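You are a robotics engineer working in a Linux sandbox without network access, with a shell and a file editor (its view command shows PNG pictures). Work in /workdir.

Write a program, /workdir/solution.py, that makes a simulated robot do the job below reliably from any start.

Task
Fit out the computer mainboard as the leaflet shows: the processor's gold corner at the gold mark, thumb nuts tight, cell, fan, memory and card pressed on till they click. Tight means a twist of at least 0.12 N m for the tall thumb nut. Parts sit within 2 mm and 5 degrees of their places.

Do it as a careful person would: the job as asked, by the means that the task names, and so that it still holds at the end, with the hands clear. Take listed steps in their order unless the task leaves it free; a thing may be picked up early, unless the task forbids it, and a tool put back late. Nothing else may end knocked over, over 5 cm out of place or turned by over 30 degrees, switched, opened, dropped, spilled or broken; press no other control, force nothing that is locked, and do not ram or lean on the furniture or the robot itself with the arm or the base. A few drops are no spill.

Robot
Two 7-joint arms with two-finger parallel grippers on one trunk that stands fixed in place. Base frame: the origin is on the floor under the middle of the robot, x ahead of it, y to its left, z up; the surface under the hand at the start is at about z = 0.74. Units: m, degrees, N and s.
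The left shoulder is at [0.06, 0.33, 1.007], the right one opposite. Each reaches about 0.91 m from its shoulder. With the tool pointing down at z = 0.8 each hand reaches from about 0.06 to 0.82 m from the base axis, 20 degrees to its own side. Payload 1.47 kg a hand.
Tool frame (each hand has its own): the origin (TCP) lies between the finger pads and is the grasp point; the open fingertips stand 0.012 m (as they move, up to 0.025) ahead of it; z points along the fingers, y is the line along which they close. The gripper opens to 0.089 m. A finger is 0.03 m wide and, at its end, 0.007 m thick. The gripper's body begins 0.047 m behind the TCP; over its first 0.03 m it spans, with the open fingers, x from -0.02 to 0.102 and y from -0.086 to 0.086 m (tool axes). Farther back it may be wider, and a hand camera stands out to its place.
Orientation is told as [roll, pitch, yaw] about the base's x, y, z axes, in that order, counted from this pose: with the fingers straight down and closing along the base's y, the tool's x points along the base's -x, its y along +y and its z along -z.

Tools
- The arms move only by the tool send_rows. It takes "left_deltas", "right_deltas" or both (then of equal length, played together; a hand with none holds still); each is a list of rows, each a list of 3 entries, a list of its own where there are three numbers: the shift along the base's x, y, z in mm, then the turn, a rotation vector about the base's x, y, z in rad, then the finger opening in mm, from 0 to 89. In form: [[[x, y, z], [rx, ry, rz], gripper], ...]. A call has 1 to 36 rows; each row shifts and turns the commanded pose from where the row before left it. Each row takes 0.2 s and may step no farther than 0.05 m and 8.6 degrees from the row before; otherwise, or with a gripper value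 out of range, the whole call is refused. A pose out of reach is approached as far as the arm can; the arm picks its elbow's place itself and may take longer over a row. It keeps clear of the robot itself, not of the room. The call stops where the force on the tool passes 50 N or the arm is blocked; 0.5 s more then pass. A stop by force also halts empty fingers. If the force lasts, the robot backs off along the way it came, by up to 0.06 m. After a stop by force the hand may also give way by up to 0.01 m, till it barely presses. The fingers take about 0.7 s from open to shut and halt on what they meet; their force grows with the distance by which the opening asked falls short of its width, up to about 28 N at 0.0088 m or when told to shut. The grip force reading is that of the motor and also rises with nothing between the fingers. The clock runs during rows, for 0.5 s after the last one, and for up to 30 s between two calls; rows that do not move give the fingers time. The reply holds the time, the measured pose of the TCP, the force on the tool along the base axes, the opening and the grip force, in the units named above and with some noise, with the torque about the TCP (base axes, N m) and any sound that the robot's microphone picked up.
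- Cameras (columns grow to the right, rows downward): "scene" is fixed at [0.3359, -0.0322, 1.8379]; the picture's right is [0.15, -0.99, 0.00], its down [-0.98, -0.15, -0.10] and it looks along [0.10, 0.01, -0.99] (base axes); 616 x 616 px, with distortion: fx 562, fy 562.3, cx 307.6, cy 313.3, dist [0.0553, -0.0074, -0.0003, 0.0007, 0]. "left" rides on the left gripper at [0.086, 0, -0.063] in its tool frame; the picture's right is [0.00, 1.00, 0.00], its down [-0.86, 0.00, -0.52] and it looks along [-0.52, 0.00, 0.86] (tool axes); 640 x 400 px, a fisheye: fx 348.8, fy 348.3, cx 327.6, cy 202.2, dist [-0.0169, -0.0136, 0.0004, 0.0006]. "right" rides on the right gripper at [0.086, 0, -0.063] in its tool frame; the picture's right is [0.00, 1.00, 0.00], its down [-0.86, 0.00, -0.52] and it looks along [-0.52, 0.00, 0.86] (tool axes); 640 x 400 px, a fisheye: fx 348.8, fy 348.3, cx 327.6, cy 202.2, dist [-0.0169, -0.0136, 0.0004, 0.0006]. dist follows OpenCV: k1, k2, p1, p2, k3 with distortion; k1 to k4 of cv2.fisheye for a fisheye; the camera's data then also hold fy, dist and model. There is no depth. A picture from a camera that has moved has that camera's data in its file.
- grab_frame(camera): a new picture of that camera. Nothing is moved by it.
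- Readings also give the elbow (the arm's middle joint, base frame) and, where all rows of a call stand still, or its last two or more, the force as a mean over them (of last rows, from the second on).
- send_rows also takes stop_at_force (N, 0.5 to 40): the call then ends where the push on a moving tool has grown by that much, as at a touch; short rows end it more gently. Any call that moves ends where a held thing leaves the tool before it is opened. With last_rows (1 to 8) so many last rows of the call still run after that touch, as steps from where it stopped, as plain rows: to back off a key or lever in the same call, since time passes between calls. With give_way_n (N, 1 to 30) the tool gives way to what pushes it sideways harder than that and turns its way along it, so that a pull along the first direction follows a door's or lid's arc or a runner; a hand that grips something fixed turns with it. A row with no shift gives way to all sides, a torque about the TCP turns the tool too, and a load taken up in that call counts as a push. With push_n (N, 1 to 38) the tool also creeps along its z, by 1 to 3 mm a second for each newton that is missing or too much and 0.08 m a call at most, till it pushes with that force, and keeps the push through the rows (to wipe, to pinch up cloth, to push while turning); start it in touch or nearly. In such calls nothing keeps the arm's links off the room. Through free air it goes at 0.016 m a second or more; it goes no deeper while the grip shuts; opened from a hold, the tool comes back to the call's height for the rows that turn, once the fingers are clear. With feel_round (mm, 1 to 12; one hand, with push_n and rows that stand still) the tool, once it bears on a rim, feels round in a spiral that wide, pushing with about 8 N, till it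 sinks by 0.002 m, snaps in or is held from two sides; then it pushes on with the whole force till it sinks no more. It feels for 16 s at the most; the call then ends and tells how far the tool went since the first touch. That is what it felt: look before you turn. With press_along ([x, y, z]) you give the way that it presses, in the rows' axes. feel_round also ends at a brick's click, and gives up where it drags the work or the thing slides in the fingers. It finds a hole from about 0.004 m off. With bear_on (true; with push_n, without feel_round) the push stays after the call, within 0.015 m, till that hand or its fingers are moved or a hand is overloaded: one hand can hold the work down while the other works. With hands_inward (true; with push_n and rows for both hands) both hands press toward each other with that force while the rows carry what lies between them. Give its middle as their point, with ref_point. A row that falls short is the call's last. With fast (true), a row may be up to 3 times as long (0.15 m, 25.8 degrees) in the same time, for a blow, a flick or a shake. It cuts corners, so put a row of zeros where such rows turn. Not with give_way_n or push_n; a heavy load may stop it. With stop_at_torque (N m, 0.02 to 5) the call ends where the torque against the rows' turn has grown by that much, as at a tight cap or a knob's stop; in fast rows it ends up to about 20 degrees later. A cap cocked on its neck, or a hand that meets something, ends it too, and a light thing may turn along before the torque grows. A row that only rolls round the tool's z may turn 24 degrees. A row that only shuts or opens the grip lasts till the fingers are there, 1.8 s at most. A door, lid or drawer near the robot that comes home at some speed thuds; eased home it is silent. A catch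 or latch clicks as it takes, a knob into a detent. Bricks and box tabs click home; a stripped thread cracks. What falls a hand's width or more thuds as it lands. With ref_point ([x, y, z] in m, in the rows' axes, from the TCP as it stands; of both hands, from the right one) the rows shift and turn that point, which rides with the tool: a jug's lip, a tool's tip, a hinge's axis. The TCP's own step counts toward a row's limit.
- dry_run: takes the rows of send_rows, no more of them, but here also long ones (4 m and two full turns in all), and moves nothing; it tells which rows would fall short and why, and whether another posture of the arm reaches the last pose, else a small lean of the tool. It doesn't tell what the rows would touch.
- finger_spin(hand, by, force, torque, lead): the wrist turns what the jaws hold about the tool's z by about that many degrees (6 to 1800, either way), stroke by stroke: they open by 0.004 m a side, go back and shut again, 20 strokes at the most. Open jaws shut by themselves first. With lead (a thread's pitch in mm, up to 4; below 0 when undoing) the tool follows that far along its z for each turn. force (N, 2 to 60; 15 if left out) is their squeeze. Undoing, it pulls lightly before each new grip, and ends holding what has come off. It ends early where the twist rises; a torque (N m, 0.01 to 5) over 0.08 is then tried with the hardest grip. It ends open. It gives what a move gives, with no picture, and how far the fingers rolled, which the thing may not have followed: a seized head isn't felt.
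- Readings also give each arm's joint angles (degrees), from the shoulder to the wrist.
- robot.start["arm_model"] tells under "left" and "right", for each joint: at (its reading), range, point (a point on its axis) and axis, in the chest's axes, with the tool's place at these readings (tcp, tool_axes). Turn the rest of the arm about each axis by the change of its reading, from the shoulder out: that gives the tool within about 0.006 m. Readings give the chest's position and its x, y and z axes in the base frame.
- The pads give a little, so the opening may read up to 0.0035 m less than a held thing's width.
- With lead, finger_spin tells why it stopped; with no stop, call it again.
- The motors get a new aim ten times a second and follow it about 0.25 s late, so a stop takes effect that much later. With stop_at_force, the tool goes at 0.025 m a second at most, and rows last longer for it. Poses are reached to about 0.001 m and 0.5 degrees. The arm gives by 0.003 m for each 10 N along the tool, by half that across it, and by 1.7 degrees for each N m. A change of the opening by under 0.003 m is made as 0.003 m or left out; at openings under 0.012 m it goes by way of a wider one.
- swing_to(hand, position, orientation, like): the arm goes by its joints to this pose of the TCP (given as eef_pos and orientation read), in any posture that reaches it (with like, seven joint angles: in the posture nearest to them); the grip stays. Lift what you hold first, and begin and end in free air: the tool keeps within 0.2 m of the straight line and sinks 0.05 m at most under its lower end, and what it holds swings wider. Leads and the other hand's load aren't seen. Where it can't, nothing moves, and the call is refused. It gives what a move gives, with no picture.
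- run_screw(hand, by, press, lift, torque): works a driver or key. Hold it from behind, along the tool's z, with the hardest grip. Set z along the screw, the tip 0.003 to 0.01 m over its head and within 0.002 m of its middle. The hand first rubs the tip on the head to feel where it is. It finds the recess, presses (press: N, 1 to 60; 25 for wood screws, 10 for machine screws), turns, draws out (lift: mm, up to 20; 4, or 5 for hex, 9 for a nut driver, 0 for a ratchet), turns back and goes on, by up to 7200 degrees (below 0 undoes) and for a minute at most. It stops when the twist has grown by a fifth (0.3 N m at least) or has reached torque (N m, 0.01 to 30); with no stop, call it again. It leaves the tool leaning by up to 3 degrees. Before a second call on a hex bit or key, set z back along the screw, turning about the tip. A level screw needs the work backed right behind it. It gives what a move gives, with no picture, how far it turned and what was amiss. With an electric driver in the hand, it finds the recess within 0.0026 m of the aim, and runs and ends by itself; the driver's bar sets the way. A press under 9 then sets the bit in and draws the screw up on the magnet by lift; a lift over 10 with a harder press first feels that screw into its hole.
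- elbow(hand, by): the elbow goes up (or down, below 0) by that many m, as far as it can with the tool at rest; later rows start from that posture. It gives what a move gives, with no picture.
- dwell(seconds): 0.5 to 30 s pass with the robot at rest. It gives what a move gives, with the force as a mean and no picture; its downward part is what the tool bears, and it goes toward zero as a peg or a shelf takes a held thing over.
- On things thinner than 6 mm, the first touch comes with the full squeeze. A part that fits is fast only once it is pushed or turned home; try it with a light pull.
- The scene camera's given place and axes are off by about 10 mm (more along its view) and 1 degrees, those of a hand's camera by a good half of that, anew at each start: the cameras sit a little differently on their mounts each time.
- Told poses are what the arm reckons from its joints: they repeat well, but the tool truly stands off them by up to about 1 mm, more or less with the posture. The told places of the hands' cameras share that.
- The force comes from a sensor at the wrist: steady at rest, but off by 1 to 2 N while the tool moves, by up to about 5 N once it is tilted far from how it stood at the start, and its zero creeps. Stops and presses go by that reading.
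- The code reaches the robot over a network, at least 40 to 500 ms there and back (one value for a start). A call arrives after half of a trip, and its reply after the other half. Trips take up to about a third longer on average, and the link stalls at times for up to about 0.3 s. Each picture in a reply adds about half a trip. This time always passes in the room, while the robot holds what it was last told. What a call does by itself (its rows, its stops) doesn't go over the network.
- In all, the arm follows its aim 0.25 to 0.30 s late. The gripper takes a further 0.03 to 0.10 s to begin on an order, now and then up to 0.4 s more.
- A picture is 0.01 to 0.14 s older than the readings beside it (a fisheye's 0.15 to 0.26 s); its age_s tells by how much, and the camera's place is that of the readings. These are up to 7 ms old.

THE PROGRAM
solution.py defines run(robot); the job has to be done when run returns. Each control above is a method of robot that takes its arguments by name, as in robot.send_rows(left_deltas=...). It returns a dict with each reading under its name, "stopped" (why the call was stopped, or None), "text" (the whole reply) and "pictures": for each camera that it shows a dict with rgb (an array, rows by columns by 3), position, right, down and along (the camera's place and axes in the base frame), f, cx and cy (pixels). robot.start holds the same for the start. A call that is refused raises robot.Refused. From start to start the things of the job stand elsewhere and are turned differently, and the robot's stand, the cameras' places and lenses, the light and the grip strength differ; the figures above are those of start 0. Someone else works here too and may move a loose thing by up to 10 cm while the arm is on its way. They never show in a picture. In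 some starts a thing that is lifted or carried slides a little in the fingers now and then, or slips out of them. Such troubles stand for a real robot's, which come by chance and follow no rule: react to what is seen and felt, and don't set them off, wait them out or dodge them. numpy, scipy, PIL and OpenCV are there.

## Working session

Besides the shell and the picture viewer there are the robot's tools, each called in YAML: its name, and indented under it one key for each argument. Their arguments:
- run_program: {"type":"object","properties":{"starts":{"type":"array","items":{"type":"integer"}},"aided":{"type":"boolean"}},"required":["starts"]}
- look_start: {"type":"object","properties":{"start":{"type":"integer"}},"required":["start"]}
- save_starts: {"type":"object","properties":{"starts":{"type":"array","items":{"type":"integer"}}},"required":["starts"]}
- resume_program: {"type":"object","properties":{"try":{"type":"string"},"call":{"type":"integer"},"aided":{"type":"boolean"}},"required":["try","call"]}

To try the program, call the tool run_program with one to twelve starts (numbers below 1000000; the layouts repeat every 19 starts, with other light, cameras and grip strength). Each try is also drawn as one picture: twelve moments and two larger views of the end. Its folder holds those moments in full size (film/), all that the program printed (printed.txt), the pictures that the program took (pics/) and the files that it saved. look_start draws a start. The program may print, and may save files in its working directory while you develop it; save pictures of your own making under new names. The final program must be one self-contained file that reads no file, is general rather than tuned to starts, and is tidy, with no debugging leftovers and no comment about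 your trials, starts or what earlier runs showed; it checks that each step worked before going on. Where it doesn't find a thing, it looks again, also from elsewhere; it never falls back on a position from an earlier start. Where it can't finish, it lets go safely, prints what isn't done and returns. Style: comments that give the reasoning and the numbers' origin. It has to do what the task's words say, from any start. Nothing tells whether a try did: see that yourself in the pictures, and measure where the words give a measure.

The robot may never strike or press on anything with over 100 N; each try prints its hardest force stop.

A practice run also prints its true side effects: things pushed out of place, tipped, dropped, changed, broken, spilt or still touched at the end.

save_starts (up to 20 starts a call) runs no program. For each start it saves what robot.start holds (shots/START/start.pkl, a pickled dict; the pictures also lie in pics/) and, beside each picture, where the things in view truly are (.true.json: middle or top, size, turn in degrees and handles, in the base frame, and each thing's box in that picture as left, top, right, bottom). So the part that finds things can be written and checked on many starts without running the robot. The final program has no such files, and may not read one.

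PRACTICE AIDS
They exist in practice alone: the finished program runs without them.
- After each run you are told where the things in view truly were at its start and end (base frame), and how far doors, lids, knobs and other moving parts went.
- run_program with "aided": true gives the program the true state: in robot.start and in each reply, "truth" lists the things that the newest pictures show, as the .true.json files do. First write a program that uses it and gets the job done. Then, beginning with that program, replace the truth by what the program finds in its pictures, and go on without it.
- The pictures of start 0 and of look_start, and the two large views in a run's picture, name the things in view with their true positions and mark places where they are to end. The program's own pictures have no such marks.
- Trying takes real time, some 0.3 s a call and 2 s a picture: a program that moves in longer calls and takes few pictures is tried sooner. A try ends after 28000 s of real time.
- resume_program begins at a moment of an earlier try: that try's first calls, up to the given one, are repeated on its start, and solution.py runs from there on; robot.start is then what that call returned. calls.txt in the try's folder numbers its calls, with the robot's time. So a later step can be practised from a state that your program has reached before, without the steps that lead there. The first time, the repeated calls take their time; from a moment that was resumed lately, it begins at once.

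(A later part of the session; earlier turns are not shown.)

```bash
cd /workdir; sed -n 280,352p src/80_job.py; cat src/40_arm.py
```

```text
        def fit(x, z, pitch):
            def in_tool(change):
                return pads @ step(change[:6] + (x, 0, z, 0, pitch, 0)) @ inv(pads) @ arm.load.pose

            sightings = [(own, shape, lambda change: inv(arm.camera.mount) @ in_tool(change))]
            if foreign:
                sightings.append((foreign, shape, lambda change: inv(foreign.pose) @ shift(*change[6:]) @ arm.pose @ in_tool(change)))
            # The pads leave the thing free to slide and turn only in their own plane.
            change, counts = adjust(sightings, [1.5, 0.3, 2 if foreign else 0.7, 0.4, 2, 0.4, 0.8, 0.8, 0.8])
            return share(counts) - 0.03 * any((x, z, pitch)), in_tool(change), shift(*change[6:])

        # One picture can't tell a slide along the fingers from one across them; two can, even a long one.
        slides = [(0, 0, 0), *(5 * np.eye(3)), *(-5 * np.eye(3))] if foreign else [(0, 0, 0)]
        if arm.load.kind in (PROCESSOR, CELL):  # so little of these is held that they pivot easily
            slides += [(0, 0, -7), (0, 0, 7)]
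        _, arm.load.pose, mismatch = max((fit(*slide) for slide in slides), key=lambda found: found[0])
        return mismatch @ arm.held.pose

    def show_load(self, arm):
        """Holds the part upright before the other hand's camera, which sees from the side how it sits."""
        helper, side = arm.partner, 1 if arm.name == 'right' else -1
        tool = turn(z=-yaw_of(inv(arm.load.pose))) @ inv(arm.load.pose)
        tool[:3, 3] = 450, -30 * side, 865
        self.travel(arm, tool)
        helper.jaws = 20.0
        self.travel(helper, shift(450, 95 * side, 840) @ hand(-90 * side, 65))
        self.sight_load(arm, arm.look(), helper.look())
        helper.move(helper.aim @ shift(z=-40))
        self.park(helper)

    # -- Taking a part --------------------------------------------------------

    def easiest(self, things, only_aside=False):
        """Of these parts the one with the easiest plan, and that plan, or None."""
        best = None
        for thing in things:
            places = np.array([shift(*place, SEATS[thing.kind].release) for place in self.free[thing.kind]])
            plan = plan_for(self.scene, self.arms, thing, places, only_aside)
            if plan and (not best or plan.cost < best[1].cost):
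                best = thing, plan
            if best and best[1].cost < DETOUR:
                break
        return best

    def choose(self, kind):
        """The part of this kind that is easiest to fit, or else one that is in its way, and its
        plan. Without a plan, the part is to be nudged."""
        for again, offset in enumerate([None, *SURVEY_SHIFTS]):
            if again:
                # What can't even be nudged may be a false find, so at first it is passed over.
                self.doubted = self.doubted + self.scene.loose(kind) if again == 1 else []
                self.scene.things = [thing for thing in self.scene.things if thing.kind is not kind]
                if kind in self.upset:
                    self.find_on_board(kind)
                if self.missing(kind):
                    self.survey(SURVEY + offset)
            parts = self.scene.loose(kind)
            best = self.easiest(parts)
            if best and self.fumbles < 3:
                return best
            for part in [best[0]] if best else parts:
                if nudge_for(self.scene, self.arms, part):
                    return part, None
            neighbours = [thing for thing in self.scene.things if self.free.get(thing.kind) and thing.kind is not kind
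                          and any(gaps(thing.solids, part.solids).min() < 35 for part in parts)]
            best = best or self.easiest(neighbours, only_aside=True)
            if best:
                return best
        raise Unfinished(f'the {kind.name} lies where neither hand can take it' if parts else f'no {kind.name} was found')

    def nudge(self, thing):
        """Pushes the thing a little way, unless it has first to be looked at closely."""
        arm, arm.jaws, first, last = nudge_for(self.scene, self.arms, thing)


# ---------------------------------------------------------------------------
# The arms
# ---------------------------------------------------------------------------

FINGERS_DOWN = np.diag([-1.0, 1.0, -1.0, 1.0])
# The stated place of a hand camera; its axes are the picture's right, down and along.
STATED_MOUNT = shift(86.3, 0, -63) @ turn(y=-31.15) @ turn(z=90)
WIDE_OPEN = 88.0
HOVER = 45.0  # from this high over a grip, the camera sees the part past the fingertips
RIGHTMOST_ELBOW = -390.0  # the wall on the right stands as near as 0.49 m, and the elbow is thick


def hand(yaw, lean=0.0):
    """Tool axes with the fingers down and the camera towards this bearing. A lean turns the
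    tool about the line along which it closes, and raises the camera's side."""
    return turn(z=yaw + 180) @ FINGERS_DOWN @ turn(y=lean)


# Out of the other arm's way, and higher than anything on the table.
PARKING = {'left': shift(330, 380, 980) @ hand(0), 'right': shift(330, -320, 980) @ hand(0)}


class Chain:
    """An arm's kinematics, for many postures at once."""

    def __init__(self, start, name):
        model = start['arm_model'][name]
        chest = shift(*np.multiply(start['chest position'], 1000))
        chest[:3, :3] = np.transpose(start['chest axes'])
        self.zero, self.range = np.array(model['at']), np.array(model['range'])
        self.points = apply(chest, np.multiply(model['point'], 1000))
        self.axes = unit(model['axis'] @ chest[:3, :3].T)
        tool = shift(*np.multiply(model['tcp'], 1000))
        tool[:3, :3] = Rotation.from_matrix(np.transpose(model['tool_axes'])).as_matrix()
        self.tool = chest @ tool
        self.shoulder = self.points[1]

    def forward(self, joints):
        """The tool's poses, and the joints' points and axes."""
        turns = np.radians(joints - self.zero)[..., None] * self.axes
        turns = Rotation.from_rotvec(turns.reshape(-1, 3)).as_matrix().reshape(-1, 7, 3, 3)
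        links = np.tile(np.eye(4), (len(joints), 7, 1, 1))
        links[..., :3, :3] = turns
        links[..., :3, 3] = self.points - np.einsum('njab,jb->nja', turns, self.points)
        for j in range(1, 7):
            links[:, j] = links[:, j - 1] @ links[:, j]
        points = np.einsum('njab,jb->nja', links[..., :3, :3], self.points) + links[..., :3, 3]
        return links[:, 6] @ self.tool, points, np.einsum('njab,jb->nja', links[..., :3, :3], self.axes)

    def solve(self, poses):
        """Joint angles for these poses, with the elbow up, where it is clear of the room. NaN
        where a pose is out of reach."""
        poses = np.asarray(poses).reshape(-1, 4, 4)
        out = poses[:, :3, 3] - 250 * poses[:, :3, 2] - self.shoulder
        bearing = np.degrees(np.arctan2(out[:, 1], out[:, 0]))
        # With the wrist high and near, the elbow is behind the shoulder, and turning the arm inward
        # would swing it out against the wall. So there the upper arm's roll does the turning.
        folded = np.clip((400 - norm(out - 300 * UP, axis=1)) / 50, 0, 1)
        joints = np.tile([0.0, 20, 0, 90, 0, 70, 0], (len(poses), 1))
        joints[:, 2] = folded * (bearing - 10 * np.sign(self.shoulder[1]))
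        joints[:, 0] = bearing - joints[:, 2]
        moving = [0, 1, 3, 4, 5]
        for _ in range(25):
            # The last joint only rolls the tool, so first the TCP and the tool's z are met.
            tools, points, axes = self.forward(joints)
            miss = np.c_[poses[:, :3, 3] - tools[:, :3, 3], 300 * (poses[:, :3, 2] - tools[:, :3, 2])]
            if np.abs(miss).max() < 0.05:
                break
            slopes = np.concatenate([np.cross(axes, tools[:, None, :3, 3] - points),
                                     300 * np.cross(axes, tools[:, None, :3, 2])], -1)[:, moving]
            change = np.linalg.solve(slopes @ slopes.transpose(0, 2, 1) + 100 * np.eye(5), slopes @ miss[..., None])[..., 0]
            joints[:, moving] += np.degrees(change / np.maximum(1, np.abs(change).max(1, keepdims=True) / 0.4))
        x, wanted = tools[:, :3, 0], poses[:, :3, 0]
        joints[:, 6] = np.degrees(np.arctan2(np.sum(np.cross(x, wanted) * axes[:, 6], 1), np.sum(x * wanted, 1)))
        inside = ((joints > self.range[:, 0] + 4) & (joints < self.range[:, 1] - 4)).all(1)
        inside &= points[:, 3, 1] > RIGHTMOST_ELBOW
        joints[~inside | (norm(miss, axis=1) > 0.5)] = np.nan
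        return joints


class Camera:
    def __init__(self):
        self.mount = STATED_MOUNT
        self.balance = np.ones(3, np.float32)


class Setback(Exception):
    """A step has gone wrong, but may be tried anew."""


class Slipped(Setback):
    def __init__(self, thing):
        super().__init__(f'the {thing.kind.name} has slipped out of the fingers')
        self.thing = thing


class Arm:
    """One arm with its hand camera, its latest readings and what it holds."""

    def __init__(self, robot, name):
        self.robot, self.name, self.partner = robot, name, None
        self.chain, self.camera = Chain(robot.start, name), Camera()
        self.parking = PARKING[name]
        self.too_high = 0.0  # by so much its heights read too high
        self.load = self.grip = None  # the held thing, in the tool's frame, and how it is held
        self.clicks = 0
        self.take_readings(robot.start)
        self.aim = self.pose  # the commanded pose, from which the rows count
        self.jaws = min(self.opening, WIDE_OPEN)  # the commanded opening

    def take_readings(self, reply):
        def reading(key):
            return np.array(reply[f'{self.name}_{key}'], float)

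        self.pose = shift(*1000 * reading('eef_pos') - self.too_high * UP)
        self.pose[:3, :3] = Rotation.from_euler('xyz', reading('orientation'), degrees=True).as_matrix()
        self.pose = self.pose @ FINGERS_DOWN
        self.opening, self.joints, self.force = 1000 * reading('opening'), reading('joint angles'), reading('ft_force')

    def read(self, reply, pushed=False):
        """Takes in the reply to a move of this arm, and tells why it was stopped, if it was."""
        for arm in self, self.partner:
            arm.take_readings(reply)
        self.clicks += bool(re.search('heard:.*(snap|click)', reply['text']))
        # A stop or a push moves the commanded pose, too.
        if reply['stopped'] or pushed:
            self.aim = self.pose
        for arm in self, self.partner:
            # The pads give by 3.5 mm at the most, and empty jaws shut farther.
            if arm.load and (arm.opening < arm.grip.width - 4.5 or arm is self and 'left the tool' in str(reply['stopped'])):
                thing, arm.load = arm.held, None
                raise Slipped(thing)
        return reply['stopped']

    def count_heights_from(self, too_high):
        self.too_high += too_high
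        self.pose, self.aim = shift(z=-too_high) @ self.pose, shift(z=-too_high) @ self.aim

    @property
    def held(self):
        return Thing(self.load.kind, self.pose @ self.load.pose)

    @property
    def solids(self):
        return solids(self.pose, gripper(self.opening))

    def solids_at(self, tools):
        """The hand and its load at these poses."""
        if not self.load:
            return solids(tools, gripper(max(self.jaws, self.opening), min(self.jaws, self.opening)))
        return np.concatenate([solids(tools, gripper(self.opening)),
                               solids(tools @ self.load.pose, self.load.kind.shape.boxes)], -3)

    def look(self):
        picture = self.robot.grab_frame(camera=self.name)['pictures'][self.name]
        # The camera's axes are told to more digits than the tool's angles.
        axes = np.transpose([picture[key] for key in ('right', 'down', 'along')])
        tool = self.pose.copy()
        tool[:3, :3] = Rotation.from_matrix(axes).as_matrix() @ STATED_MOUNT[:3, :3].T
        return View(picture, tool, self.opening, self.camera)

    def reaches(self, poses):
        return np.isfinite(self.chain.solve(poses)[:, 0])

    def raised(self, pose, z):
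        """This pose at least so high, and drawn in or out as far as the arm's reach then demands."""
        inward = unit((self.chain.shoulder - place_of(pose)) * [1, 1, 0])
        poses = [shift(*(by * inward + max(0, z - pose[2, 3]) * UP)) @ pose for by in (0, 10, 25, 50, 90, -30, -70, -120)]
        return poses[self.reaches(poses).argmax()]

    def rows(self, start, end, pace=40.0):
        """The rows of a straight move, with this many mm in each."""
        travel, rotation = place_of(end) - place_of(start), turn_between(start, end)
        count = int(np.ceil(max(norm(travel) / pace, np.degrees(norm(rotation)) / 8, 1e-3)))
        return [[(travel / count).tolist(), (rotation / count).tolist(), self.jaws]] * count

    def still(self, count=1):
        return [[[0, 0, 0], [0, 0, 0], self.jaws]] * count

    def send(self, rows, **options):
        """Plays the rows, and tells whether one of the stops in the options has ended them."""
        for first in range(0, len(rows), 36):
            for travel, rotation, _ in rows[first:first + 36]:
                self.aim = shift(*place_of(self.aim) + travel) @ turn(*np.degrees(rotation)) @ shift(*-place_of(self.aim)) @ self.aim
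            reply = self.robot.send_rows(**{f'{self.name}_deltas': rows[first:first + 36]}, **options)
            if self.read(reply, 'push_n' in options):
                if not options:
                    raise Setback(f'the {self.name} arm was {reply["stopped"]}')
                return True
        return False

    def move(self, *way, pace=40.0, **options):
        """Goes through these poses."""
        rows = [row for a, b in zip((self.aim, *way), way) for row in self.rows(a, b, pace)]
        return self.send(rows + self.still(2), **options)

    def steer(self, pose, pace=40.0, **options):
        """Goes on to this pose from the measured one. Friction leaves the arm about 0.6 mm behind
        its aim, so this is more exact than move, as long as the arm keeps its direction."""
        return self.send(self.rows(self.pose, pose, pace) + self.still(2), **options)

    def orbit(self, centre, angle, rise, count, **options):
        """Turns about the vertical through the centre, in so many rows."""
        about = shift(*place_of(centre))
        way = [about @ shift(z=rise * part) @ turn(z=angle * part) @ inv(about) @ self.aim for part in np.linspace(0, 1, count + 1)]
        rows = [[(place_of(b) - place_of(a)).tolist(), [0, 0, np.radians(angle / count)], self.jaws] for a, b in zip(way, way[1:])]
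        return self.send(rows + self.still(), **options)

    def swing(self, joints):
        """Goes by its joints to this posture, and tells whether the robot found a way there."""
        pose = self.chain.forward(joints[None])[0][0]
        angles = Rotation.from_matrix((pose @ FINGERS_DOWN)[:3, :3]).as_euler('xyz', degrees=True)
        try:
            reply = self.robot.swing_to(hand=self.name, position=((place_of(pose) + self.too_high * UP) / 1000).tolist(),
                                        orientation=angles.tolist(), like=joints.tolist())
        except self.robot.Refused:
            return False
        self.aim = pose
        if self.read(reply):
            raise Setback(f'the {self.name} arm was {reply["stopped"]}')
        return True

    def set_jaws(self, opening):
        self.jaws = float(np.clip(opening, 0, WIDE_OPEN))
        self.read(self.robot.send_rows(**{f'{self.name}_deltas': self.still(3)}))

    def take_hold(self, thing, grip):
        """Shuts the jaws on the thing, and tells whether they found its width."""
        self.set_jaws(grip.shut)
        if not -3.5 < self.opening - grip.width < 2:
            return False
        # The jaws centre the thing and square it up; a shift and a turn in their own plane remain.
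        miss = inv(self.pose) @ thing.pose @ grip.pose
        miss = shift(miss[0, 3], 0, miss[2, 3]) @ turn(y=np.degrees(np.arctan2(miss[0, 2], miss[2, 2])))
        self.load, self.grip = Thing(thing.kind, miss @ inv(grip.pose)), grip
        return True

    def release(self, opening):
        self.load = None
        self.set_jaws(opening)

    def leave(self, opening):
        """Lets go of a part that has been set down, and rises clear of it."""
        self.release(opening)
        # Fingertips that stand on the processor's rim would catch its edges and draw it up.
        if self.grip.play < 6:
            self.move(shift(z=3) @ self.pose, pace=1.5)
            self.set_jaws(self.grip.width + 16)
        self.move(shift(z=10) @ self.pose, pace=3)
        self.move(shift(z=HOVER - 10) @ self.aim)

    def press(self, limit):
        """Pushes down till something clicks, or with this force, and tells whether it did."""
        clicks, unloaded, start = self.clicks, self.force, self.pose
        outward = unit((place_of(self.pose) - self.chain.shoulder) * [1, 1, 0])
        for _ in range(25):
            force = self.force - unloaded
            # A part clicks a millimetre or two before it is home, so it is pushed on firmly.
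            if force[2] > (16 if self.clicks > clicks else limit):
                break
            # The joints give so that a push downward also pushes outward and tilts the tool, which
            # would jam the part. So the aim gives way to the side force, a fifth of each step goes
            # inward, and the tilt is taken back.
            down = 3.0 if force[2] > 3 else 1.5
            travel = 0.2 * force * [1, 1, 0] - down * (UP + 0.2 * outward * (force[2] > 2))
            rotation = 0.5 * turn_between(self.pose, start) * [1, 1, 0]
            self.send([[(travel / 2).tolist(), (rotation / 2).tolist(), self.jaws]] * 2 + self.still())
        self.move(self.pose, pace=4)
        return self.clicks > clicks
```

```bash
cd /workdir; cat src/70_plan.py; cat src/50_search.py
```

```text
# ---------------------------------------------------------------------------
# What is where, and how a part gets to its place
# ---------------------------------------------------------------------------


class Scene:
    def __init__(self):
        self.board = None
        self.things = []  # all that lies about
        self.mounted = []  # the kind of each fitted part, and its pose on the board
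        self.snags = []  # the tool's poses at which a grip has failed

    def fitted(self):
        return [Thing(kind, self.board @ place) for kind, place in self.mounted]

    def known(self, but=None):
        if self.board is None:
            return []
        return [Thing(MAINBOARD, self.board), *self.fitted(), *(thing for thing in self.things if thing is not but)]

    def loose(self, kind):
        return [thing for thing in self.things if thing.kind is kind]

    def solids(self, but=None):
        table = solids(shift(z=TABLE_Z), [box(-2000, 2000, -2000, 2000, -1000, 0)])
        return np.concatenate([table, *(thing.solids for thing in self.known(but))])

    def floor(self, place):
        """The height of the table, board, mat or pedestal at this place. Pegs and clips carry nothing."""
        z = TABLE_Z + TRAY * (np.abs(apply(inv(self.board), [*place[:2], TABLE_Z])[:2]).max() < 96)
        for mat in (thing for thing in self.things if thing.kind in MATS):
            x, y, _ = apply(inv(mat.pose), [*place[:2], TABLE_Z])
            for low, high in mat.kind.shape.boxes:
                if min((high - low)[:2]) > 11 and low[0] - 2 < x < high[0] + 2 and low[1] - 2 < y < high[1] + 2:
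                    z = max(z, TABLE_Z + high[2])
        return z

    def settle(self, thing):
        """Corrects what the pictures tell badly of a part: its tilt, which side is up, and its height."""
        kind, rest = thing.kind, thing.rest
        if rest.flat:
            support = shift(*thing.foot) @ turn(z=yaw_of(thing.pose @ inv(rest.pose)))
            flat = fitted_to([], Thing(kind, support @ rest.pose, rest.flat), self.floor, thing.views)
            if flat and flat.share > thing.share - 0.07:
                thing.pose = flat.pose
        if rest.flat and kind is CELL and not rest.leaning and shows_plus(thing) != (thing.pose[2, 2] > 0):
            rests = kind.propped if rest.propped else kind.fallen
            thing.pose, thing.rest = thing.pose @ over(3.2), rests[int(thing.pose[2, 2] > 0)]
        supports = self.solids()[:2]
        thing.pose = shift(z=np.clip(-gaps(thing.solids, supports).min() - 0.3, 0, 4)) @ thing.pose
        return thing


def effort(arm, tools, boxes, obstacles):
    """How awkward each of these tool poses is for work from above; infinite where impossible."""
    cost = np.full(len(tools), np.inf)
    upright = np.flatnonzero((tools[:, 2, 2] < -0.65) & (np.abs(tools[:, 2, 1]) < 0.25))
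    if not len(upright):
        return cost
    tools = tools[upright]
    # The arm also has to come in from above, and to have some reach left for corrections.
    above = tools.copy()
    above[:, :3, 3] += 6 * unit((tools[:, :3, 3] - arm.chain.shoulder) * [1, 1, 0]) + HOVER * UP
    joints = arm.chain.solve([tools, above]).reshape(2, -1, 7)
    stretched = np.maximum(40 - joints[..., 3].min(0), 0) / 15
    wound_up = np.maximum(np.abs(joints[0, :, 6]) - 100, 0) / 50
    room = gaps(solids(tools, boxes), obstacles, 4).min(1)
    tight = np.sum((4 - room) ** 2, 1) / 4
    # The wrist keeps clear of the other arm, and of the wall on the right.
    wrists = tools[:, :2, 3] - 250 * tools[:, :2, 2]
    barred = (room.min(1) < 0) | (wrists[:, 1] < np.minimum(tools[:, 1, 3], -350) - 20)
    for name, parking in PARKING.items():
        barred |= (name != arm.name) & (norm(wrists - parking[:2, 3], axis=1) < 220)
    cost[upright] = np.where(barred | np.isnan(stretched), np.inf, stretched + wound_up + tight + 15 * np.abs(tools[:, 2, 1]))
    return cost


def choices(arms, kind, poses, grips, obstacles, releasing=False, snags=()):
    """For each arm and grip that can do it, the least effort to hold a part at one of these
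    poses, and that pose, turned by whichever of the part's symmetries suits."""
    poses = (np.array(poses)[:, None] @ kind.turns).reshape(-1, 4, 4)
    best = {}
    for arm, grip in itertools.product(arms, grips):
        tools = poses @ grip.pose
        cost = effort(arm, tools, gripper(grip.release if releasing else grip.open, grip.width), obstacles)
        for snag in snags:  # what has failed is rather tried from another side
            cost += 3 * ((norm(tools[:, :3, 3] - place_of(snag), axis=1) < 15) & (tools[:, :3, 1] @ snag[:3, 1] > 0.85))
        if np.isfinite(cost.min()):
            best[arm, grip] = cost.min() + grip.cost, poses[cost.argmin()]
    return best


def meeting(giver, offer, taker, hold, kind, obstacles):
    """The effort of the easiest hand-over, and the part's pose at it as the giver's grip and as
    the taker's counts it. The tools lean equally to both sides, each towards its own arm."""
    holds = kind.turns @ hold.pose
    between = gaps(solids(holds, gripper(hold.open, hold.width)), solids(offer.pose, gripper(offer.open, offer.width)), 10)
    room = between.min((1, 2))
    best = np.inf, None, None
    if room.max() < 2:
        return best
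    own, other = offer.pose[:3, 2], holds[:, :3, 2]
    across = unit(own - other) * (1 if giver.name == 'right' else -1)
    down = unit(np.cross(np.cross(across, own + other - 0.01 * offer.pose[:3, 0]), across))
    upright = np.tile(np.eye(4), (len(holds), 1, 1))
    upright[:, :3, :3] = np.stack([np.cross(across, -down), across, -down], 1)
    upright[:, :3, 3] = -np.einsum('nij,nj->ni', upright[:, :3, :3], (holds[:, :3, 3] + place_of(offer.pose)) / 2)
    # Before the board's near edge both arms reach well, and nothing would fall on the board.
    for extra, (x, z, yaw) in enumerate(itertools.product((420, 470), (850, 900), (0, 25, -25))):
        poses = shift(x, 0, z) @ turn(z=yaw) @ upright
        cost = np.where(room < 2, np.inf, (10 - room) / 4 + extra / 10)
        for arm, tools, grip in (giver, poses @ offer.pose, offer), (taker, poses @ holds, hold):
            joints = arm.chain.solve([tools, tools @ shift(z=-80)]).reshape(2, -1, 7)
            cost += np.nan_to_num(np.maximum(np.abs(joints[..., 6]).max(0) - 100, 0) / 50, nan=np.inf)
            cost[gaps(solids(tools, gripper(grip.open)), obstacles).min((1, 2)) < 20] = np.inf
        if cost.min() < best[0]:
            best = cost.min(), poses[cost.argmin()], poses[cost.argmin()] @ kind.turns[cost.argmin()]
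        if best[0] < (10 - room.max()) / 4 + 1:
            break
    return best


class Plan:
    """A part is taken at the start by an arm with a grip, perhaps handed over, and put down at
    the goal: its place on the board if the plan is final, else a better place on the table."""

    def __init__(self, cost, arm, grip, start, goal, handover=None, final=True):
        self.cost, self.arm, self.grip, self.start, self.goal = cost, arm, grip, start, goal
        self.handover, self.final = handover, final


def direct_plan(kind, takes, puts, obstacles):
    """The easiest plan that joins one of the ways to take a part to one of those to fit it."""
    best = Plan(np.inf, *[None] * 4)
    for (arm, grip), (cost, start) in sorted(takes.items(), key=lambda item: item[1][0]):
        for (other, hold), (more, goal) in sorted(puts.items(), key=lambda item: item[1][0]):
            if cost + more >= best.cost:
                break
            if other is arm and hold is grip:
                best = Plan(cost + more, arm, grip, start, goal)
            elif other is not arm and grip.use == OFFER:
                passing, given, taken = meeting(arm, grip, other, hold, kind, obstacles)
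                if cost + more + passing < best.cost:
                    best = Plan(cost + more + passing, arm, grip, start, goal, (hold, given, taken))
    return best


def free_spots(scene, but):
    """Places on the table within easy reach of both arms, those with the most room first."""
    spots = at_height(lattice(340, 560, -240, 240, 20).reshape(-1, 2), TABLE_Z)
    probes = solids([shift(*spot) for spot in spots], [box(-1, 1, -1, 1, 1, 3)])
    room = gaps(probes, scene.solids(but)[1:], 90).min((1, 2))
    return spots[np.argsort(norm(spots[:, :2] - (440, 0), axis=1) / 20 - room)]


def resting_place(scene, arm):
    """A pose in which the arm can lay down what it holds: as such a part lies, or else on its foot."""
    kind, spot = arm.load.kind, shift(*free_spots(scene, None)[0])
    for rest in [rest.pose for rest in kind.fallen] + [np.eye(4)]:
        poses = np.array([spot @ turn(z=yaw) @ rest @ turned for yaw in range(0, 360, 30) for turned in kind.turns])
        cost = effort(arm, shift(z=4) @ poses @ inv(arm.load.pose), gripper(arm.grip.open, arm.grip.width), scene.solids())
        if np.isfinite(cost.min()):
            return poses[cost.argmin()]
    # It is held so askew that none of these can be had.
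    upright = spot @ hand(0) @ arm.load.pose
    return shift(z=TABLE_Z - heights(solids(upright, kind.shape.boxes))[0].min()) @ upright


DETOUR = 8.0  # the effort that putting a part down and taking it anew is worth


def plan_for(scene, arms, thing, places, only_aside=False):
    """The easiest plan to get this part to one of these places on the board, or None."""
    kind, obstacles = thing.kind, scene.solids(but=thing)
    grips = [grip for grip in GRIPS[kind] if grip.use != MAKESHIFT]
    spot = shift(*free_spots(scene, thing)[0])
    upside_down = tilt_of(thing.pose) > 140
    if upside_down:  # it is turned over from hand to hand, and laid down to be looked at anew
        goals = [spot @ shift(z=3) @ turn(z=yaw) for yaw in range(0, kind.symmetry, 45)]
        puts = choices(arms, kind, goals, [grip for grip in grips if grip.use != OFFER and not grip.feel], obstacles)
    else:
        puts = choices(arms, kind, scene.board @ places, [grip for grip in grips if grip.use == FIT], obstacles, True)
    for at_hand in grips, [grip for grip in GRIPS[kind] if grip.use == MAKESHIFT]:
        takes = choices(arms, kind, [thing.pose], at_hand, obstacles, snags=scene.snags)
        best = direct_plan(kind, {} if only_aside or thing.rest.leaning else takes, puts, obstacles)
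        best.final = not upside_down
        for (arm, grip), (cost, start) in sorted(takes.items(), key=lambda item: item[1][0])[:3]:
            if cost + DETOUR >= best.cost:
                break
            # The part keeps the side up that it has.
            lying = thing.rest.pose @ inv(thing.pose) @ start
            for yaw in range(0, 360, 45):
                goal = spot @ turn(z=yaw) @ lying
                down = effort(arm, np.array([shift(z=0.5) @ goal @ grip.pose]), gripper(grip.open, grip.width), obstacles)[0]
                if cost + down + DETOUR < best.cost:
                    at_rest = spot if thing.rest.leaning else goal
                    onward = direct_plan(kind, choices(arms, kind, [at_rest], grips, obstacles), puts, obstacles)
                    # An upright stick would fall over on the table, which costs a hand-over.
                    total = cost + down + onward.cost + DETOUR * (3 if kind is STICK and tilt_of(goal) < 45 else 1)
                    if total < best.cost:
                        best = Plan(total, arm, grip, start, goal, final=False)
        if np.isfinite(best.cost):
            return best
    return None


def nudge_for(scene, arms, thing):
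    """The best way to push a part that no hand can take, or to tip it over, with a fingertip:
    the arm, its opening, and the tool's first and last pose. None if there is no way."""
    obstacles = scene.solids(but=thing)
    bottom, top = np.min(heights(thing.solids)), np.max(heights(thing.solids))
    walls = obstacles[heights(obstacles)[1] > bottom + 4]
    best, back = (np.inf, None), np.arange(2, 110, 2.0)
    for bearing in range(0, 360, 15):
        ahead = turn(z=bearing)[:3, 0]
        path = np.array([shift(*by * ahead) @ thing.pose for by in range(0, 31, 5)])
        room = gaps(solids(path, thing.kind.shape.boxes), walls, 20).min((1, 2))
        steps = np.cumprod(room > min(room[0], 0) - 1).sum() - 1
        if steps < 2:
            continue
        for yaw, opening, z in itertools.product(ALL_ROUND, (0, 40, WIDE_OPEN), (bottom + 1.5, (bottom + top) / 2, top - 2.5)):
            # The fingertip is drawn back from the part's middle till it is clear of it.
            tool = shift(*thing.middle[:2], z) @ hand(bearing + yaw) @ shift(0, -(opening / 2 + 3.5) * (opening > 0), -tip_z(opening))
            tools = np.tile(tool, (len(back), 1, 1))
            tools[:, :3, 3] -= back[:, None] * ahead
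            first = tools[(gaps(solids(tools, gripper(opening)), thing.solids, 2).min((1, 2)) > 1.5).argmax()]
            way = np.array([shift(*by * ahead) @ first for by in np.linspace(0, 5 * steps + 2, 4)])
            tried = sum(apart(first, snag)[0] < 8 for snag in scene.snags)
            for arm in arms:
                if 6 * tried - room[steps] < best[0]:
                    cost = effort(arm, way, gripper(opening), obstacles).max() + 6 * tried - room[steps]
                    if cost < best[0]:
                        best = cost, (arm, opening, way[0], way[-1])
    return best[1]


# ---------------------------------------------------------------------------
# Finding things
# ---------------------------------------------------------------------------


class Rest:
    """A way for a thing to lie. The pose counts from the support under the thing's middle, and
    it may be turned by any of the yaws. It tilts by about the wobble, as on a peg or a mat's edge.
    What has fallen among other things may be propped up at any height, and tilt much more.
    A thing that is leaning falls flat once it is put down in the open."""

    def __init__(self, pose=np.eye(4), yaws=(0, 360), wobble=0.3, leaning=False):
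        self.pose, self.yaws, self.wobble, self.leaning = pose, yaws, wobble, leaning
        self.propped, self.flat = False, None

    def fallen(self, propped):
        rest = Rest(self.pose, self.yaws, 15 if propped else max(self.wobble, 6), self.leaning)
        rest.propped, rest.flat = propped, self
        return rest


ROUND = (0, 1)


class Kind:
    """What one sort of thing looks like. It is sought where its hue (weights and least value)
    or, without one, any edge shows densely within the window (mm). The slack (mm) sets how
    finely. A turn by the symmetry about its z leaves it as it was; round things get 15 degrees.
    A small, plain outline fits clutter rather well, so a greater share of it has to match.
    The toppled rests are only looked for after a mishap. The ends are a turn that swaps two like ends."""

    def __init__(self, name, shape, rests, symmetry, slack, window, hue=None, density=0.1, share=0.35, toppled=(), ends=()):
        self.name, self.shape, self.rests, self.slack, self.share = name, shape, rests, slack, share
        self.symmetry, self.window, self.hue, self.density = symmetry, window, hue, density
        self.fallen, self.propped = ([rest.fallen(propped) for rest in (*rests, *toppled)] for propped in (False, True))
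        self.ends = [np.eye(4), *ends]
        self.turns = np.array([end @ turn(z=angle) for end in self.ends for angle in range(0, 360, symmetry)])
        corners = np.concatenate(shape.boxes)
        self.middle = (corners.min(0) + corners.max(0)) / 2
        edges = apply(rests[0].pose, shape.pieces[:, 0])
        self.radius, self.height = max(norm(edges[:, :2], axis=1)), np.median(edges[:, 2])

    def aligned(self, pose, like):
        """Of the poses that look the same as this one, the nearest to the other."""
        pose = max((pose @ end for end in self.ends), key=lambda turned: turned[:3, 2] @ like[:3, 2])
        between = pose[:3, :3].T @ like[:3, :3]
        angle = np.degrees(np.arctan2(between[1, 0] - between[0, 1], between[0, 0] + between[1, 1]))
        return pose @ turn(z=angle if self.symmetry <= 15 else self.symmetry * round(angle / self.symmetry))


class Thing:
    def __init__(self, kind, pose, rest=None, counts=(0, 0), views=()):
        self.kind, self.pose, self.rest = kind, pose, rest or kind.rests[0]
        self.views, self.looks = list(views), 0  # the pictures that show it, and how often it has been examined
        visible, matching = counts
        self.share, self.evidence = matching / max(visible, 1), matching - BY_CHANCE * visible

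    @property
    def middle(self):
        return apply(self.pose, self.kind.middle)

    @property
    def foot(self):
        """The point of its support from which its rest counts."""
        return place_of(self.pose @ inv(self.rest.pose))

    @property
    def solids(self):
        return solids(self.pose, self.kind.shape.boxes)

    def overlaps(self, others):
        return bool(others) and gaps(self.solids, np.concatenate([other.solids for other in others]), 0).min() < -2.5


def on_side(radius, height, side=90):
    return shift(z=radius) @ turn(y=side) @ shift(z=-height / 2)


BY_CHANCE = 0.33  # the share of a wrong outline that may meet edges all the same
NUT_LYING = shift(z=7.5) @ turn(y=83.6) @ shift(z=-22.5)  # on its tip and the rim of its knob
CARD_FACE_UP = shift(0, 31, 1.5) @ turn(x=90)
CARD_FACE_DOWN = shift(0, -31, 10.7) @ turn(y=4.8) @ turn(x=-90)  # on its bracket and its cooler

MAINBOARD = Kind('mainboard', BOARD, [Rest(shift(z=TRAY))], 360, 5, 60, (GREEN, 0.1))
LEAFLET = Kind('leaflet', leaflet_shape(), [Rest(LEAFLET_LEAN, (-15, 15))], 360, 5, 30)
PEG_MAT = Kind('peg mat', peg_mat_shape(), [Rest()], 360, 8, 60, (-GOLD, -0.08), 0.4)
CLIP_MAT = Kind('clip mat', clip_mat_shape(), [Rest(yaws=(0, 180))], 180, 8, 60, (-GOLD, -0.08), 0.4)
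MATS = PEG_MAT, CLIP_MAT
PROCESSOR = Kind('processor', processor_shape(), [Rest()], 360, 2.5, 45, (GREEN, 0.12), toppled=[Rest(over(4.4), (0, 90))])
CELL = Kind('cell', cell_shape(), [Rest(yaws=ROUND)], 15, 1.5, 24, density=0.2, share=0.55,
            toppled=[Rest(over(3.2), ROUND), *(Rest(on_side(z, 3.2, slant), wobble=12, leaning=True) for z, slant in ((7.6, 40), (10, 72)))])
SPACER = Kind('spacer', spacer_shape(), [Rest(yaws=ROUND)], 15, 1.3, 12, density=0.3, share=0.66,
              toppled=[Rest(on_side(6, 12), (0, 180))], ends=[over(12)])
SINK = Kind('heat sink', sink_shape(), [Rest(yaws=(0, 180))], 180, 3, 50, density=0.45)
NUT = Kind('thumb nut', nut_shape(), [Rest(NUT_LYING, wobble=6), Rest(yaws=ROUND, wobble=2)], 15, 2.3, 18, density=0.3, share=0.42,
           toppled=[Rest(over(45), ROUND, 2)])
FAN = Kind('fan', fan_shape(), [Rest(yaws=(0, 90))], 90, 3, 25, (BLUE, 0.25), toppled=[Rest(over(15), (0, 90)), Rest(on_side(28, 15))])
STICK = Kind('memory stick', stick_shape(), [Rest(wobble=3)], 360, 3, 25, (RED, 0.5), share=0.42,
             toppled=[Rest(on_side(3.4, 33.5, side)) for side in (90, -90)])
CARD = Kind('card', card_shape(), [Rest(CARD_FACE_UP, wobble=5), Rest(CARD_FACE_DOWN, wobble=5)], 360, 3.5, 35, (BLUE, 0.25))

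SIDEWAYS = 240  # farther to the side of a camera, things are too small and too much hidden
CLOSE_BY = 12  # the radius within which a thing is sought finely, where it has been seen before


def level(z):
    """A floor that has this height everywhere."""
    return lambda place: z


def promising(kind, view, centre, radius, z, pitch):
    """The places round the centre where this picture may show the middle of such a thing."""
    eye = view.pose[:2, 3]
    if norm(centre - eye) > radius + SIDEWAYS:
        return np.zeros((0, 2))
    low = np.maximum(centre - radius, eye - SIDEWAYS) - kind.window
    high = np.minimum(centre + radius, eye + SIDEWAYS) + kind.window
    grid = lattice(low[0], high[0], low[1], high[1], pitch)
    points = at_height(grid, z + kind.height)
    colours, shown = view.plan(points)
    brightness, density = colours.mean(-1) + 20, kind.density
    if view.changed is not None:
        cue, density = view.is_new(view.pixels(apply(inv(view.pose), points))) > 0, 0.4
    elif kind.hue is None:
        cue = norm(cv2.morphologyEx(colours, cv2.MORPH_GRADIENT, np.ones((3, 3))), axis=-1) > 0.2 * brightness
    else:
        cue = colours @ kind.hue[0] > kind.hue[1] * brightness
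    cue &= cv2.erode(np.uint8(shown), np.ones((3, 3))) > 0
    window = int(kind.window / pitch) | 1
    dense = (cv2.blur(np.float32(cue), (window, window)) > density) | (radius <= CLOSE_BY)
    return grid[dense & shown & (norm(grid - centre, axis=-1) <= radius) & (norm(grid - eye, axis=-1) <= SIDEWAYS)]


def guesses(kind, rests, view, centre, radius, floor):
    """Rough poses of such a thing round the centre, each with its score."""
    slack = kind.slack / 2 if radius <= CLOSE_BY else kind.slack
    places = promising(kind, view, centre[:2], radius, floor(centre), 1.5 * slack)
    tiles = np.floor(places / np.clip(1.8 * kind.radius, 15, 100))
    for tile in np.unique(tiles, axis=0):
        here = places[(tiles == tile).all(1)]
        middle = here.mean(0)
        support = shift(*middle, floor(middle))
        for rest in rests:
            for yaw in np.arange(*rest.yaws, np.degrees(1.7 * slack / kind.radius)):
                pose = support @ turn(z=yaw) @ rest.pose
                scores = sweep(kind.shape, view, pose, here - middle, slack)
                yield scores.max(), Thing(kind, shift(*(here[scores.argmax()] - middle)) @ pose, rest)


def fitted_to(views, guess, floor, older=()):
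    """The thing near the guess that best fits the nearest three pictures and the older ones, or None."""
    kind, rest, foot, pose = guess.kind, guess.rest, guess.foot, guess.pose
    eyes = sorted((v for v in views if v.shows(apply(inv(v.pose), foot), fingers=False)),
                  key=lambda view: norm(place_of(view.pose) - foot))[:3] + list(older)
    if not eyes:
        return None
    if not rest.propped:
        # The guess slides along the line of sight onto the support that is really under it.
        sight = foot - place_of(eyes[0].pose)
        pose = shift(*sight * (floor(foot) - foot[2]) / sight[2]) @ pose
    lift = 0.6 + 0.4 * rest.wobble
    pose, _ = refine(kind.shape, eyes, pose, [8, 8, lift, rest.wobble, rest.wobble, 10], (int(4 + 2 * kind.slack), 5, 3, 2))
    visible, matching = np.sum([matches(view, kind.shape, inv(view.pose) @ pose) for view in eyes], 0)
    # A few edges match anywhere, so at least two thirds of one whole outline are asked for.
    visible = max(visible, 0.67 * len(kind.shape.seen_from(apply(inv(pose), place_of(eyes[0].pose)))))
    return Thing(kind, pose, rest, (visible, matching), eyes) if matching > BY_CHANCE * visible else None


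def best_of(things):
    return max(filter(None, things), key=lambda thing: thing.evidence, default=None)


def search(kind, rests, views, floor, known, centre, radius, last_seen=None, older=()):
    """The best match of this kind round the centre, clear of the known things, or None."""
    taken = [thing for thing in known if thing.kind not in MATS or kind in MATS]
    views = [view.without(taken) for view in views]
    rough = [scored for view in views for scored in guesses(kind, rests, view, centre, radius, floor)]
    tried = [last_seen] if last_seen else []
    for rest in rests:  # each gets its turn, as a simple outline scores higher by chance
        enough = len(tried) + 4 + 6 // len(rests)
        for _, guess in sorted((scored for scored in rough if scored[1].rest is rest), key=lambda scored: -scored[0])[:200]:
            if len(tried) < enough and not any(alike(guess, other) for other in tried) and not guess.overlaps(taken):
                tried.append(guess)

    def best_fit(candidates):
        fits = (fitted_to(views, guess, floor, older) for guess in candidates)
        return best_of(fit for fit in fits if fit and not fit.overlaps(taken))

    # A fit can catch on a highlight or a shadow, so it is begun again from all round.
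    found = best_fit(tried)
    for size in 0.8, 2.2, 2.2, 0.8:
        if found and (size < 1 or found.share < 0.75):
            nudged = [Thing(kind, shift(*nudge) @ found.pose, found.rest) for nudge in circle(0, 0, size * kind.slack, 6)]
            found = best_of([found, best_fit(nudged)])
    # What has fallen shows its plainer sides, and may be partly hidden.
    return found if found and found.share > kind.share * (0.9 if found.rest.flat else 1) else None


def shows_plus(cell):
    """Whether the face of the cell that is up has the dark plus sign in its middle."""
    face = cell.pose if cell.pose[2, 2] > 0 else cell.pose @ over(3.2)
    shades = []
    for view in cell.views[:2]:
        middle, ring = (view.colours(apply(face, at_height(circle(0, 0, radius, 8), 3.2))).mean(-1) for radius in (0.5, 6.5))
        if len(middle) and len(ring):
            shades.append(middle.min() / np.median(ring))
    return min(shades, default=0) < 0.87


def alike(a, b):
    return a.rest is b.rest and norm(a.middle - b.middle) < 3 * a.kind.slack and apart(a.pose, b.pose)[1] < 20
```

```bash
cd /workdir; cat src/30_models.py; cat cs.py; cat cp2.py; cat lg
```

```text
# ---------------------------------------------------------------------------
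# The things, as measured in calibrated close-ups
# ---------------------------------------------------------------------------

TABLE_Z = 740.0
TRAY = 16.4  # from the table to the board's green top, whose middle is the board's origin
SOCKET = np.array([-18.0, 32.0])
STUDS = [SOCKET + (x, y) for y in (37.5, -37.5) for x in (37.5, -37.5)]
STUD_TOP = 26.0
HOLDER = np.array([-58.0, -42.0])
MEMORY_SLOTS = (54.0, 73.0)
CARD_SLOT = -78.0


def board_shape():
    shape = Shape(box(-106, 106, -106, 106, -TRAY, 0), box(-95, -78, -12, 85, 0, 27), box(83, 94, -31, 23, 0, 12),
                  box(-20, 14, -52, -28, 0, 8), box(-72, -64, 6, 59, 0, 7), box(-47, 9, 79, 87, 0, 5),
                  box(-71, 25, -82, -74, 0, 7), box(33, 47, -79, -57, 0, 6.5), box(-38, 2, 12, 52, 0, 2.9),
                  *(box(x - 2, x + 2, -49, -35, 0, 2.4) for x in (-68, -48)),
                  *(box(-66, -50, y - 3, y + 3, 0, 2.4) for y in (-51, -33)),
                  *(box(x - 3.6, x + 3.6, -50, 95, 0, 6.2) for x in MEMORY_SLOTS),
                  *(box(x - 2.5, x + 2.5, y - 2.5, y + 2.5, 0, STUD_TOP) for x, y in STUDS))
    shape.prism(square(0, 0, 94.8), -1.6, 0, GREEN, 6)
    shape.patch([(-49.2, 0.8), (-37.5, 0.8), (-49.2, 12.5)], 0, GOLD, 1.5)
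    shape.patch(square(*SOCKET, 17.7), 3.1, GOLD, 2.5).patch(square(*SOCKET, 5.5), 3.1, -GOLD)
    shape.prism(circle(*HOLDER, 12.1), 0, 2.9, -GREEN).patch(rect(-63.2, -52.8, -44.2, -39.8), 1, LIGHT, 1.5)
    for x, y in [(-68, 10 + 9 * k) for k in range(6)] + [(36, -60), (44, -68), (36, -76)]:
        shape.patch(circle(x, y, 3.15, 12), 6.5, LIGHT)
    for chip in square(62, -77, 7), rect(74, 81, -80, -72), rect(22, 32, -44, -36), square(-79.5, -55.5, 4.5):
        shape.prism(chip, 0, 0.8, -GREEN)
    shape.patch(rect(83.3, 93.6, -30.5, 22.5), 11.8, LIGHT, 3)
    for x in MEMORY_SLOTS:
        shape.patch(rect(x - 3.75, x + 3.75, 90.7, 95.1), 9.6, LIGHT, 1.5)
    shape.patch(rect(-70.7, -66.4, -81.8, -74.2), 9.6, LIGHT, 1.5)
    shape.prism(rect(-66.4, 24.9, -81.7, -74.3), 0, 6.7, BLUE, 4).prism(rect(-20.2, 14.1, -51.7, -28.3), 0, 8, BLUE, 3)
    return shape


BOARD = board_shape()


# Each part has its origin in the middle of its foot, and the board's axes when it is fitted.


def processor_shape():
    shape = Shape(box(-18.75, 18.75, -18.75, 18.75, 0, 1.3), box(-15, 15, -15, 15, 0, 4.4))
    shape.prism(square(0, 0, 18.75), 0, 1.3, GREEN).patch(square(0, 0, 15.1), 4.4, LIGHT)
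    shape.add(Shape().patch(square(0, 0, 18.75), 0, ANY), over(0))
    shape.patch([(-14, -14), (-6, -14), (-14, -6)], 4.4, GOLD, 1)
    return shape.patch([(-18.8, -18.8), (-9, -18.8), (-18.8, -9)], 1.3, GOLD, 1.5)


def cell_shape():
    face = Shape().patch(circle(0, 0, 10.1), 3.2, ANY)
    return Shape(*disc(10, 0, 3.2)).add(face, np.eye(4)).add(face, over(3.2))


def spacer_shape():
    end = Shape().patch(circle(0, 0, 6.05, 16), 12, ANY).patch(circle(0, 0, 2.7, 16), 12, DARK)
    return Shape(*disc(6, 0, 12)).add(end, np.eye(4)).add(end, over(12)).prism(circle(0, 0, 6, 16), 0, 12, ANY, 3)


def sink_shape():
    shape = Shape(box(-28, 28, -28, 28, 0, 33.6)).prism(rect(-27.6, 27.6, -28, 28), 6.3, 33.6, ANY, 4)
    for x in (-13.75, 0, 13.75):  # three of the 21 fins, to tell which way they run
        shape.patch(rect(x - 0.7, x + 0.7, -14, 14), 33.6, LIGHT, 4)
    corner = Shape(box(31, 44, 31, 44, 4.6, 6.3), box(26, 35, 26, 35, 4.6, 6.3), box(20.3, 23.7, 20.3, 23.7, 33, 39))
    corner.patch(circle(37.5, 37.5, 2.95, 12), 6.3, ANY).patch(circle(37.5, 37.5, 7, 16), 6.3, ANY)
    corner.prism(circle(22, 22, 1.7, 8), 33.6, 37.5, RED, 1.2)
    for quarter in range(4):
        shape.add(corner, turn(z=90 * quarter))
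    return shape


def fan_shape():
    outline = [p[:2] for k in range(4) for p in apply(turn(z=90 * k), [(27.9, 24, 0), (26.7, 26.7, 0), (24, 27.9, 0)])]
    shape = Shape(box(-28, 28, -28, 28, 0, 15)).prism(outline, 0, 15, DARK, 3).patch(circle(0, 0, 8.1), 14.1, BLUE)
    for x, y in square(0, 0, 22):
        hole = Shape().patch(circle(x, y, 2.3, 8), 15, DARK)
        shape.add(hole, np.eye(4)).add(hole, over(15))
    return shape


def nut_shape():
    shape = Shape(*disc(4.9, 0, 33), *disc(8.85, 33, 45))
    shape.add(Shape().patch(circle(0, 0, 2.4, 8), 0, DARK), over(0))
    return shape.prism(circle(0, 0, 4.9, 16), 0, 33, ANY).prism(circle(0, 0, 8.85), 33, 45, ANY)


def stick_shape():
    shape = Shape(box(-3.4, 3.4, -63.5, 63.5, 7.7, 33.5), box(-0.7, 0.7, -66.5, 66.5, 0, 12))
    shape.prism(rect(-3.4, 3.4, -63.5, 51.6), 7.7, 33.3, RED, 4).prism(rect(-3.5, 3.5, 51.6, 63.6), 7.7, 33.5, LIGHT, 1.5)
    face = Shape().patch(rect(-30.7, 30.7, 13.4, 28.1), 3.4, -RED, 3).patch(rect(-65, 65, 0.5, 3.6), 0.7, GOLD, 5)
    return shape.add(face, turn(z=90) @ turn(x=90)).add(face, turn(z=-90) @ turn(x=90))


def card_shape():
    """Drawn as it lies on its back, with the gold edge on y = 0, and then stood up."""
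    bodies = box(-9.6, 26.2, -48.2, -20.3, 0, 8.5), box(-55.7, -37.9, -39.2, -22.1, 0, 13.1), box(-57.3, -55.8, -62, -10, -1.3, 15.4)
    flat = Shape(box(-56, 42.1, -52.4, -10, -0.8, 0.8), box(-42.1, 42.1, -10, 0, -0.8, 0.8), *bodies)
    flat.prism([(-56, -52.4), (42.1, -52.4), (42.1, 0), (-42.1, 0), (-42.1, -10), (-56, -10)], -0.8, 0.8, BLUE, 3)
    flat.prism(rect(-9.6, 26.2, -48.2, -20.3), 0.8, 8.5, -BLUE, 3).prism(rect(-29.7, -18.1, -26, -16.4), 0.8, 2.4, -BLUE)
    flat.patch(rect(-55.7, -37.9, -39.2, -22.1), 13.1, LIGHT).patch(rect(-57.3, -55.8, -62, -10), 15.4, LIGHT, 3)
    flat.add(Shape().patch(rect(-57.3, -55.8, 10, 62), 1.3, LIGHT, 3), turn(x=180))
    flat.prism(rect(-27.4, 40.8, -4, -1.1), -0.9, 0.9, GOLD, 3)
    return Shape().add(flat, turn(x=-90))


MAT = unit(DARK - GOLD)  # darker and greyer than the table


def peg_mat_shape():
    shape = Shape(box(-100, 100, -105, 105, 0, 4), box(43, 67, -80, -56, 4, 11), box(-36, -24, -74, -62, 4, 11))
    shape.prism(rect(-100, 100, -105, 105), 0, 4, MAT, 8)
    for x, (y, top) in itertools.product((-72, -24, 24, 72), ((0, 12), (68, 17))):
        shape.add(Shape(box(-2, 2, -2, 2, 4, top)).prism(circle(0, 0, 2, 8), 4, top, DARK, 1.5), shift(x, y))
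    return shape


def clip_mat_shape():
    """It looks the same from both ends, so its clips are put at both."""
    clips = [box(x - 5, x + 5, -15, 15, 4, 12) for x in (-74, -31, 31, 74)]
    return Shape(box(-95, 95, -80, 80, 0, 4), *clips).prism(rect(-95, 95, -80, 80), 0, 4, MAT, 8)


# The leaflet is an A3 sheet that leans back by 30 degrees. Its origin is the middle of its
# foot, its x runs up the sheet, and the box takes in the stand behind it.
LEAFLET_LEAN = turn(y=-60)


def leaflet_shape():
    shape = Shape(box(0, 300, -211, 211, -130, 0))
    for a, b, outward in [((0, 210), (0, -210), (-1, 0)), ((0, 210), (150, 210), (0, 1)), ((0, -210), (150, -210), (0, -1))]:
        shape.edge([*a, 0], [*b, 0], [*outward, 0], UP, np.zeros(3), unit(LIGHT - GOLD), 10)
    return shape


import re,glob,sys
for f in sorted(glob.glob('runs/0%s_start*/log.txt'%sys.argv[1])):
    L=open(f).read().split('\n'); on=False; o=[]
    for i,l in enumerate(L):
        l=re.sub(r'\s+',' ',l)
        m=re.match(r'@ PLAN (.*?) \[(.*?)\] (\w+) (g\d+)',l)
        if m:
            on=m.group(1)=='cell'
            if on: o.append('\n    %s z%s'%(m.group(4),m.group(2).split()[-1]))
        if not on: continue
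        if l.startswith('@ hold'):
            p=[re.search(r'-> \[([^\]]*)\] \[([^\]]*)\] F \[([^\]]*)\]',x) for x in L[i-2:i]]
            o.append(' '.join('%s/%s'%(m.group(1).split(',')[2].strip(),m.group(3).split(',')[2].strip()) for m in p if m)+' '+l[7:8]+l[l.find('['):])
        if l.startswith('@ load1'): o.append('t%s(%s)'%(re.search(r'tilt (\d+) yaw',l).group(1),re.search(r'tilt ([\d.]+) TRUE',l).group(1))+(l[l.find('TRUE-mid')+8:l.rfind(' tilt')] if o[-1][0]=='t' else ''))
        if l.startswith('@ lowered'): o.append('low '+l[10]+l[l.find('['):l.find(']')+1])
        if l.startswith('@ pressed'): o.append('P'+l[10])
        if l.startswith('@ IN PLACE'): o.append('home'+l[16]+l[l.find('TRUE-mid')+8:])
        if l.startswith('@ DROP'): o.append('DROP')
        if l.startswith('@ DONE'): on=False
    if o: print(f.split('/')[1],' '.join(o).lstrip('\n '))
import re,glob,sys,numpy as np
for f in sorted(glob.glob('runs/0%s_start*/log.txt'%sys.argv[1])):
    L=open(f).read().split('\n'); bz=None; on=False; low=''
    for l in L:
        l=re.sub(r'\s+',' ',l)
        if l.startswith('@ board'): bz=float(l[l.find('[')+1:l.find(']')].split()[2])
        if l.startswith('@ lowered'): low=l[10]+l[l.find('['):l.find(']')+1]
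        if l.startswith('@ press_cell'): on=True; P=[]
        if on and l.startswith('#'):
            m=re.search(r'-> \[([^\]]*)\] \[([^\]]*)\] F \[([^\]]*)\]',l)
            if m and ' 3 rows' in l: P.append((float(m.group(1).split(',')[2])-bz,float(m.group(3).split(',')[2]),'click' in l or 'snap' in l,float(m.group(2).split(',')[1])))
        if on and l.startswith('@ pressed'):
            on=False; P=np.array(P[1:]); c=np.flatnonzero(P[:,2]); pre=P[:c[0]] if len(c) else P
            pre=pre[pre[:,1]>1.5]
            print(f.split('/')[1],low,l[10],'lean %.0f'%P[0,3],'z@5N %.1f'%(np.interp(5,pre[:,1],pre[:,0]) if len(pre) else np.nan),'last F %.0f z %.1f'%(pre[-1,1],pre[-1,0]) if len(pre) else '','end z %.1f'%P[-1,0])
#!/bin/bash
# lg run[_startN] [from] [to]
r=${1%%_*}; s=${1#*_}; [ "$s" = "$1" ] && s='*'
f=$(ls -d /workdir/runs/$(printf %03d $r)_start$s | head -1)/log.txt
grep -v '^#[0-9]* pic' $f | sed -e 's/send_ //; s/ rows / /; s/, /,/g; s/([0-9.]*s)$//; s/ t=[0-9]*//; s/stop_at_force/F/; s/ 0deg//; s/  */ /g; s/\[ /[/g; s/ \]/]/g' | sed -e "${NOQ:-s/ q \[[^]]*\]//}" | grep -E "${G:-.}" | cut -c1-${W:-220} | sed -n "${2:-1},${3:-\$}p"
```

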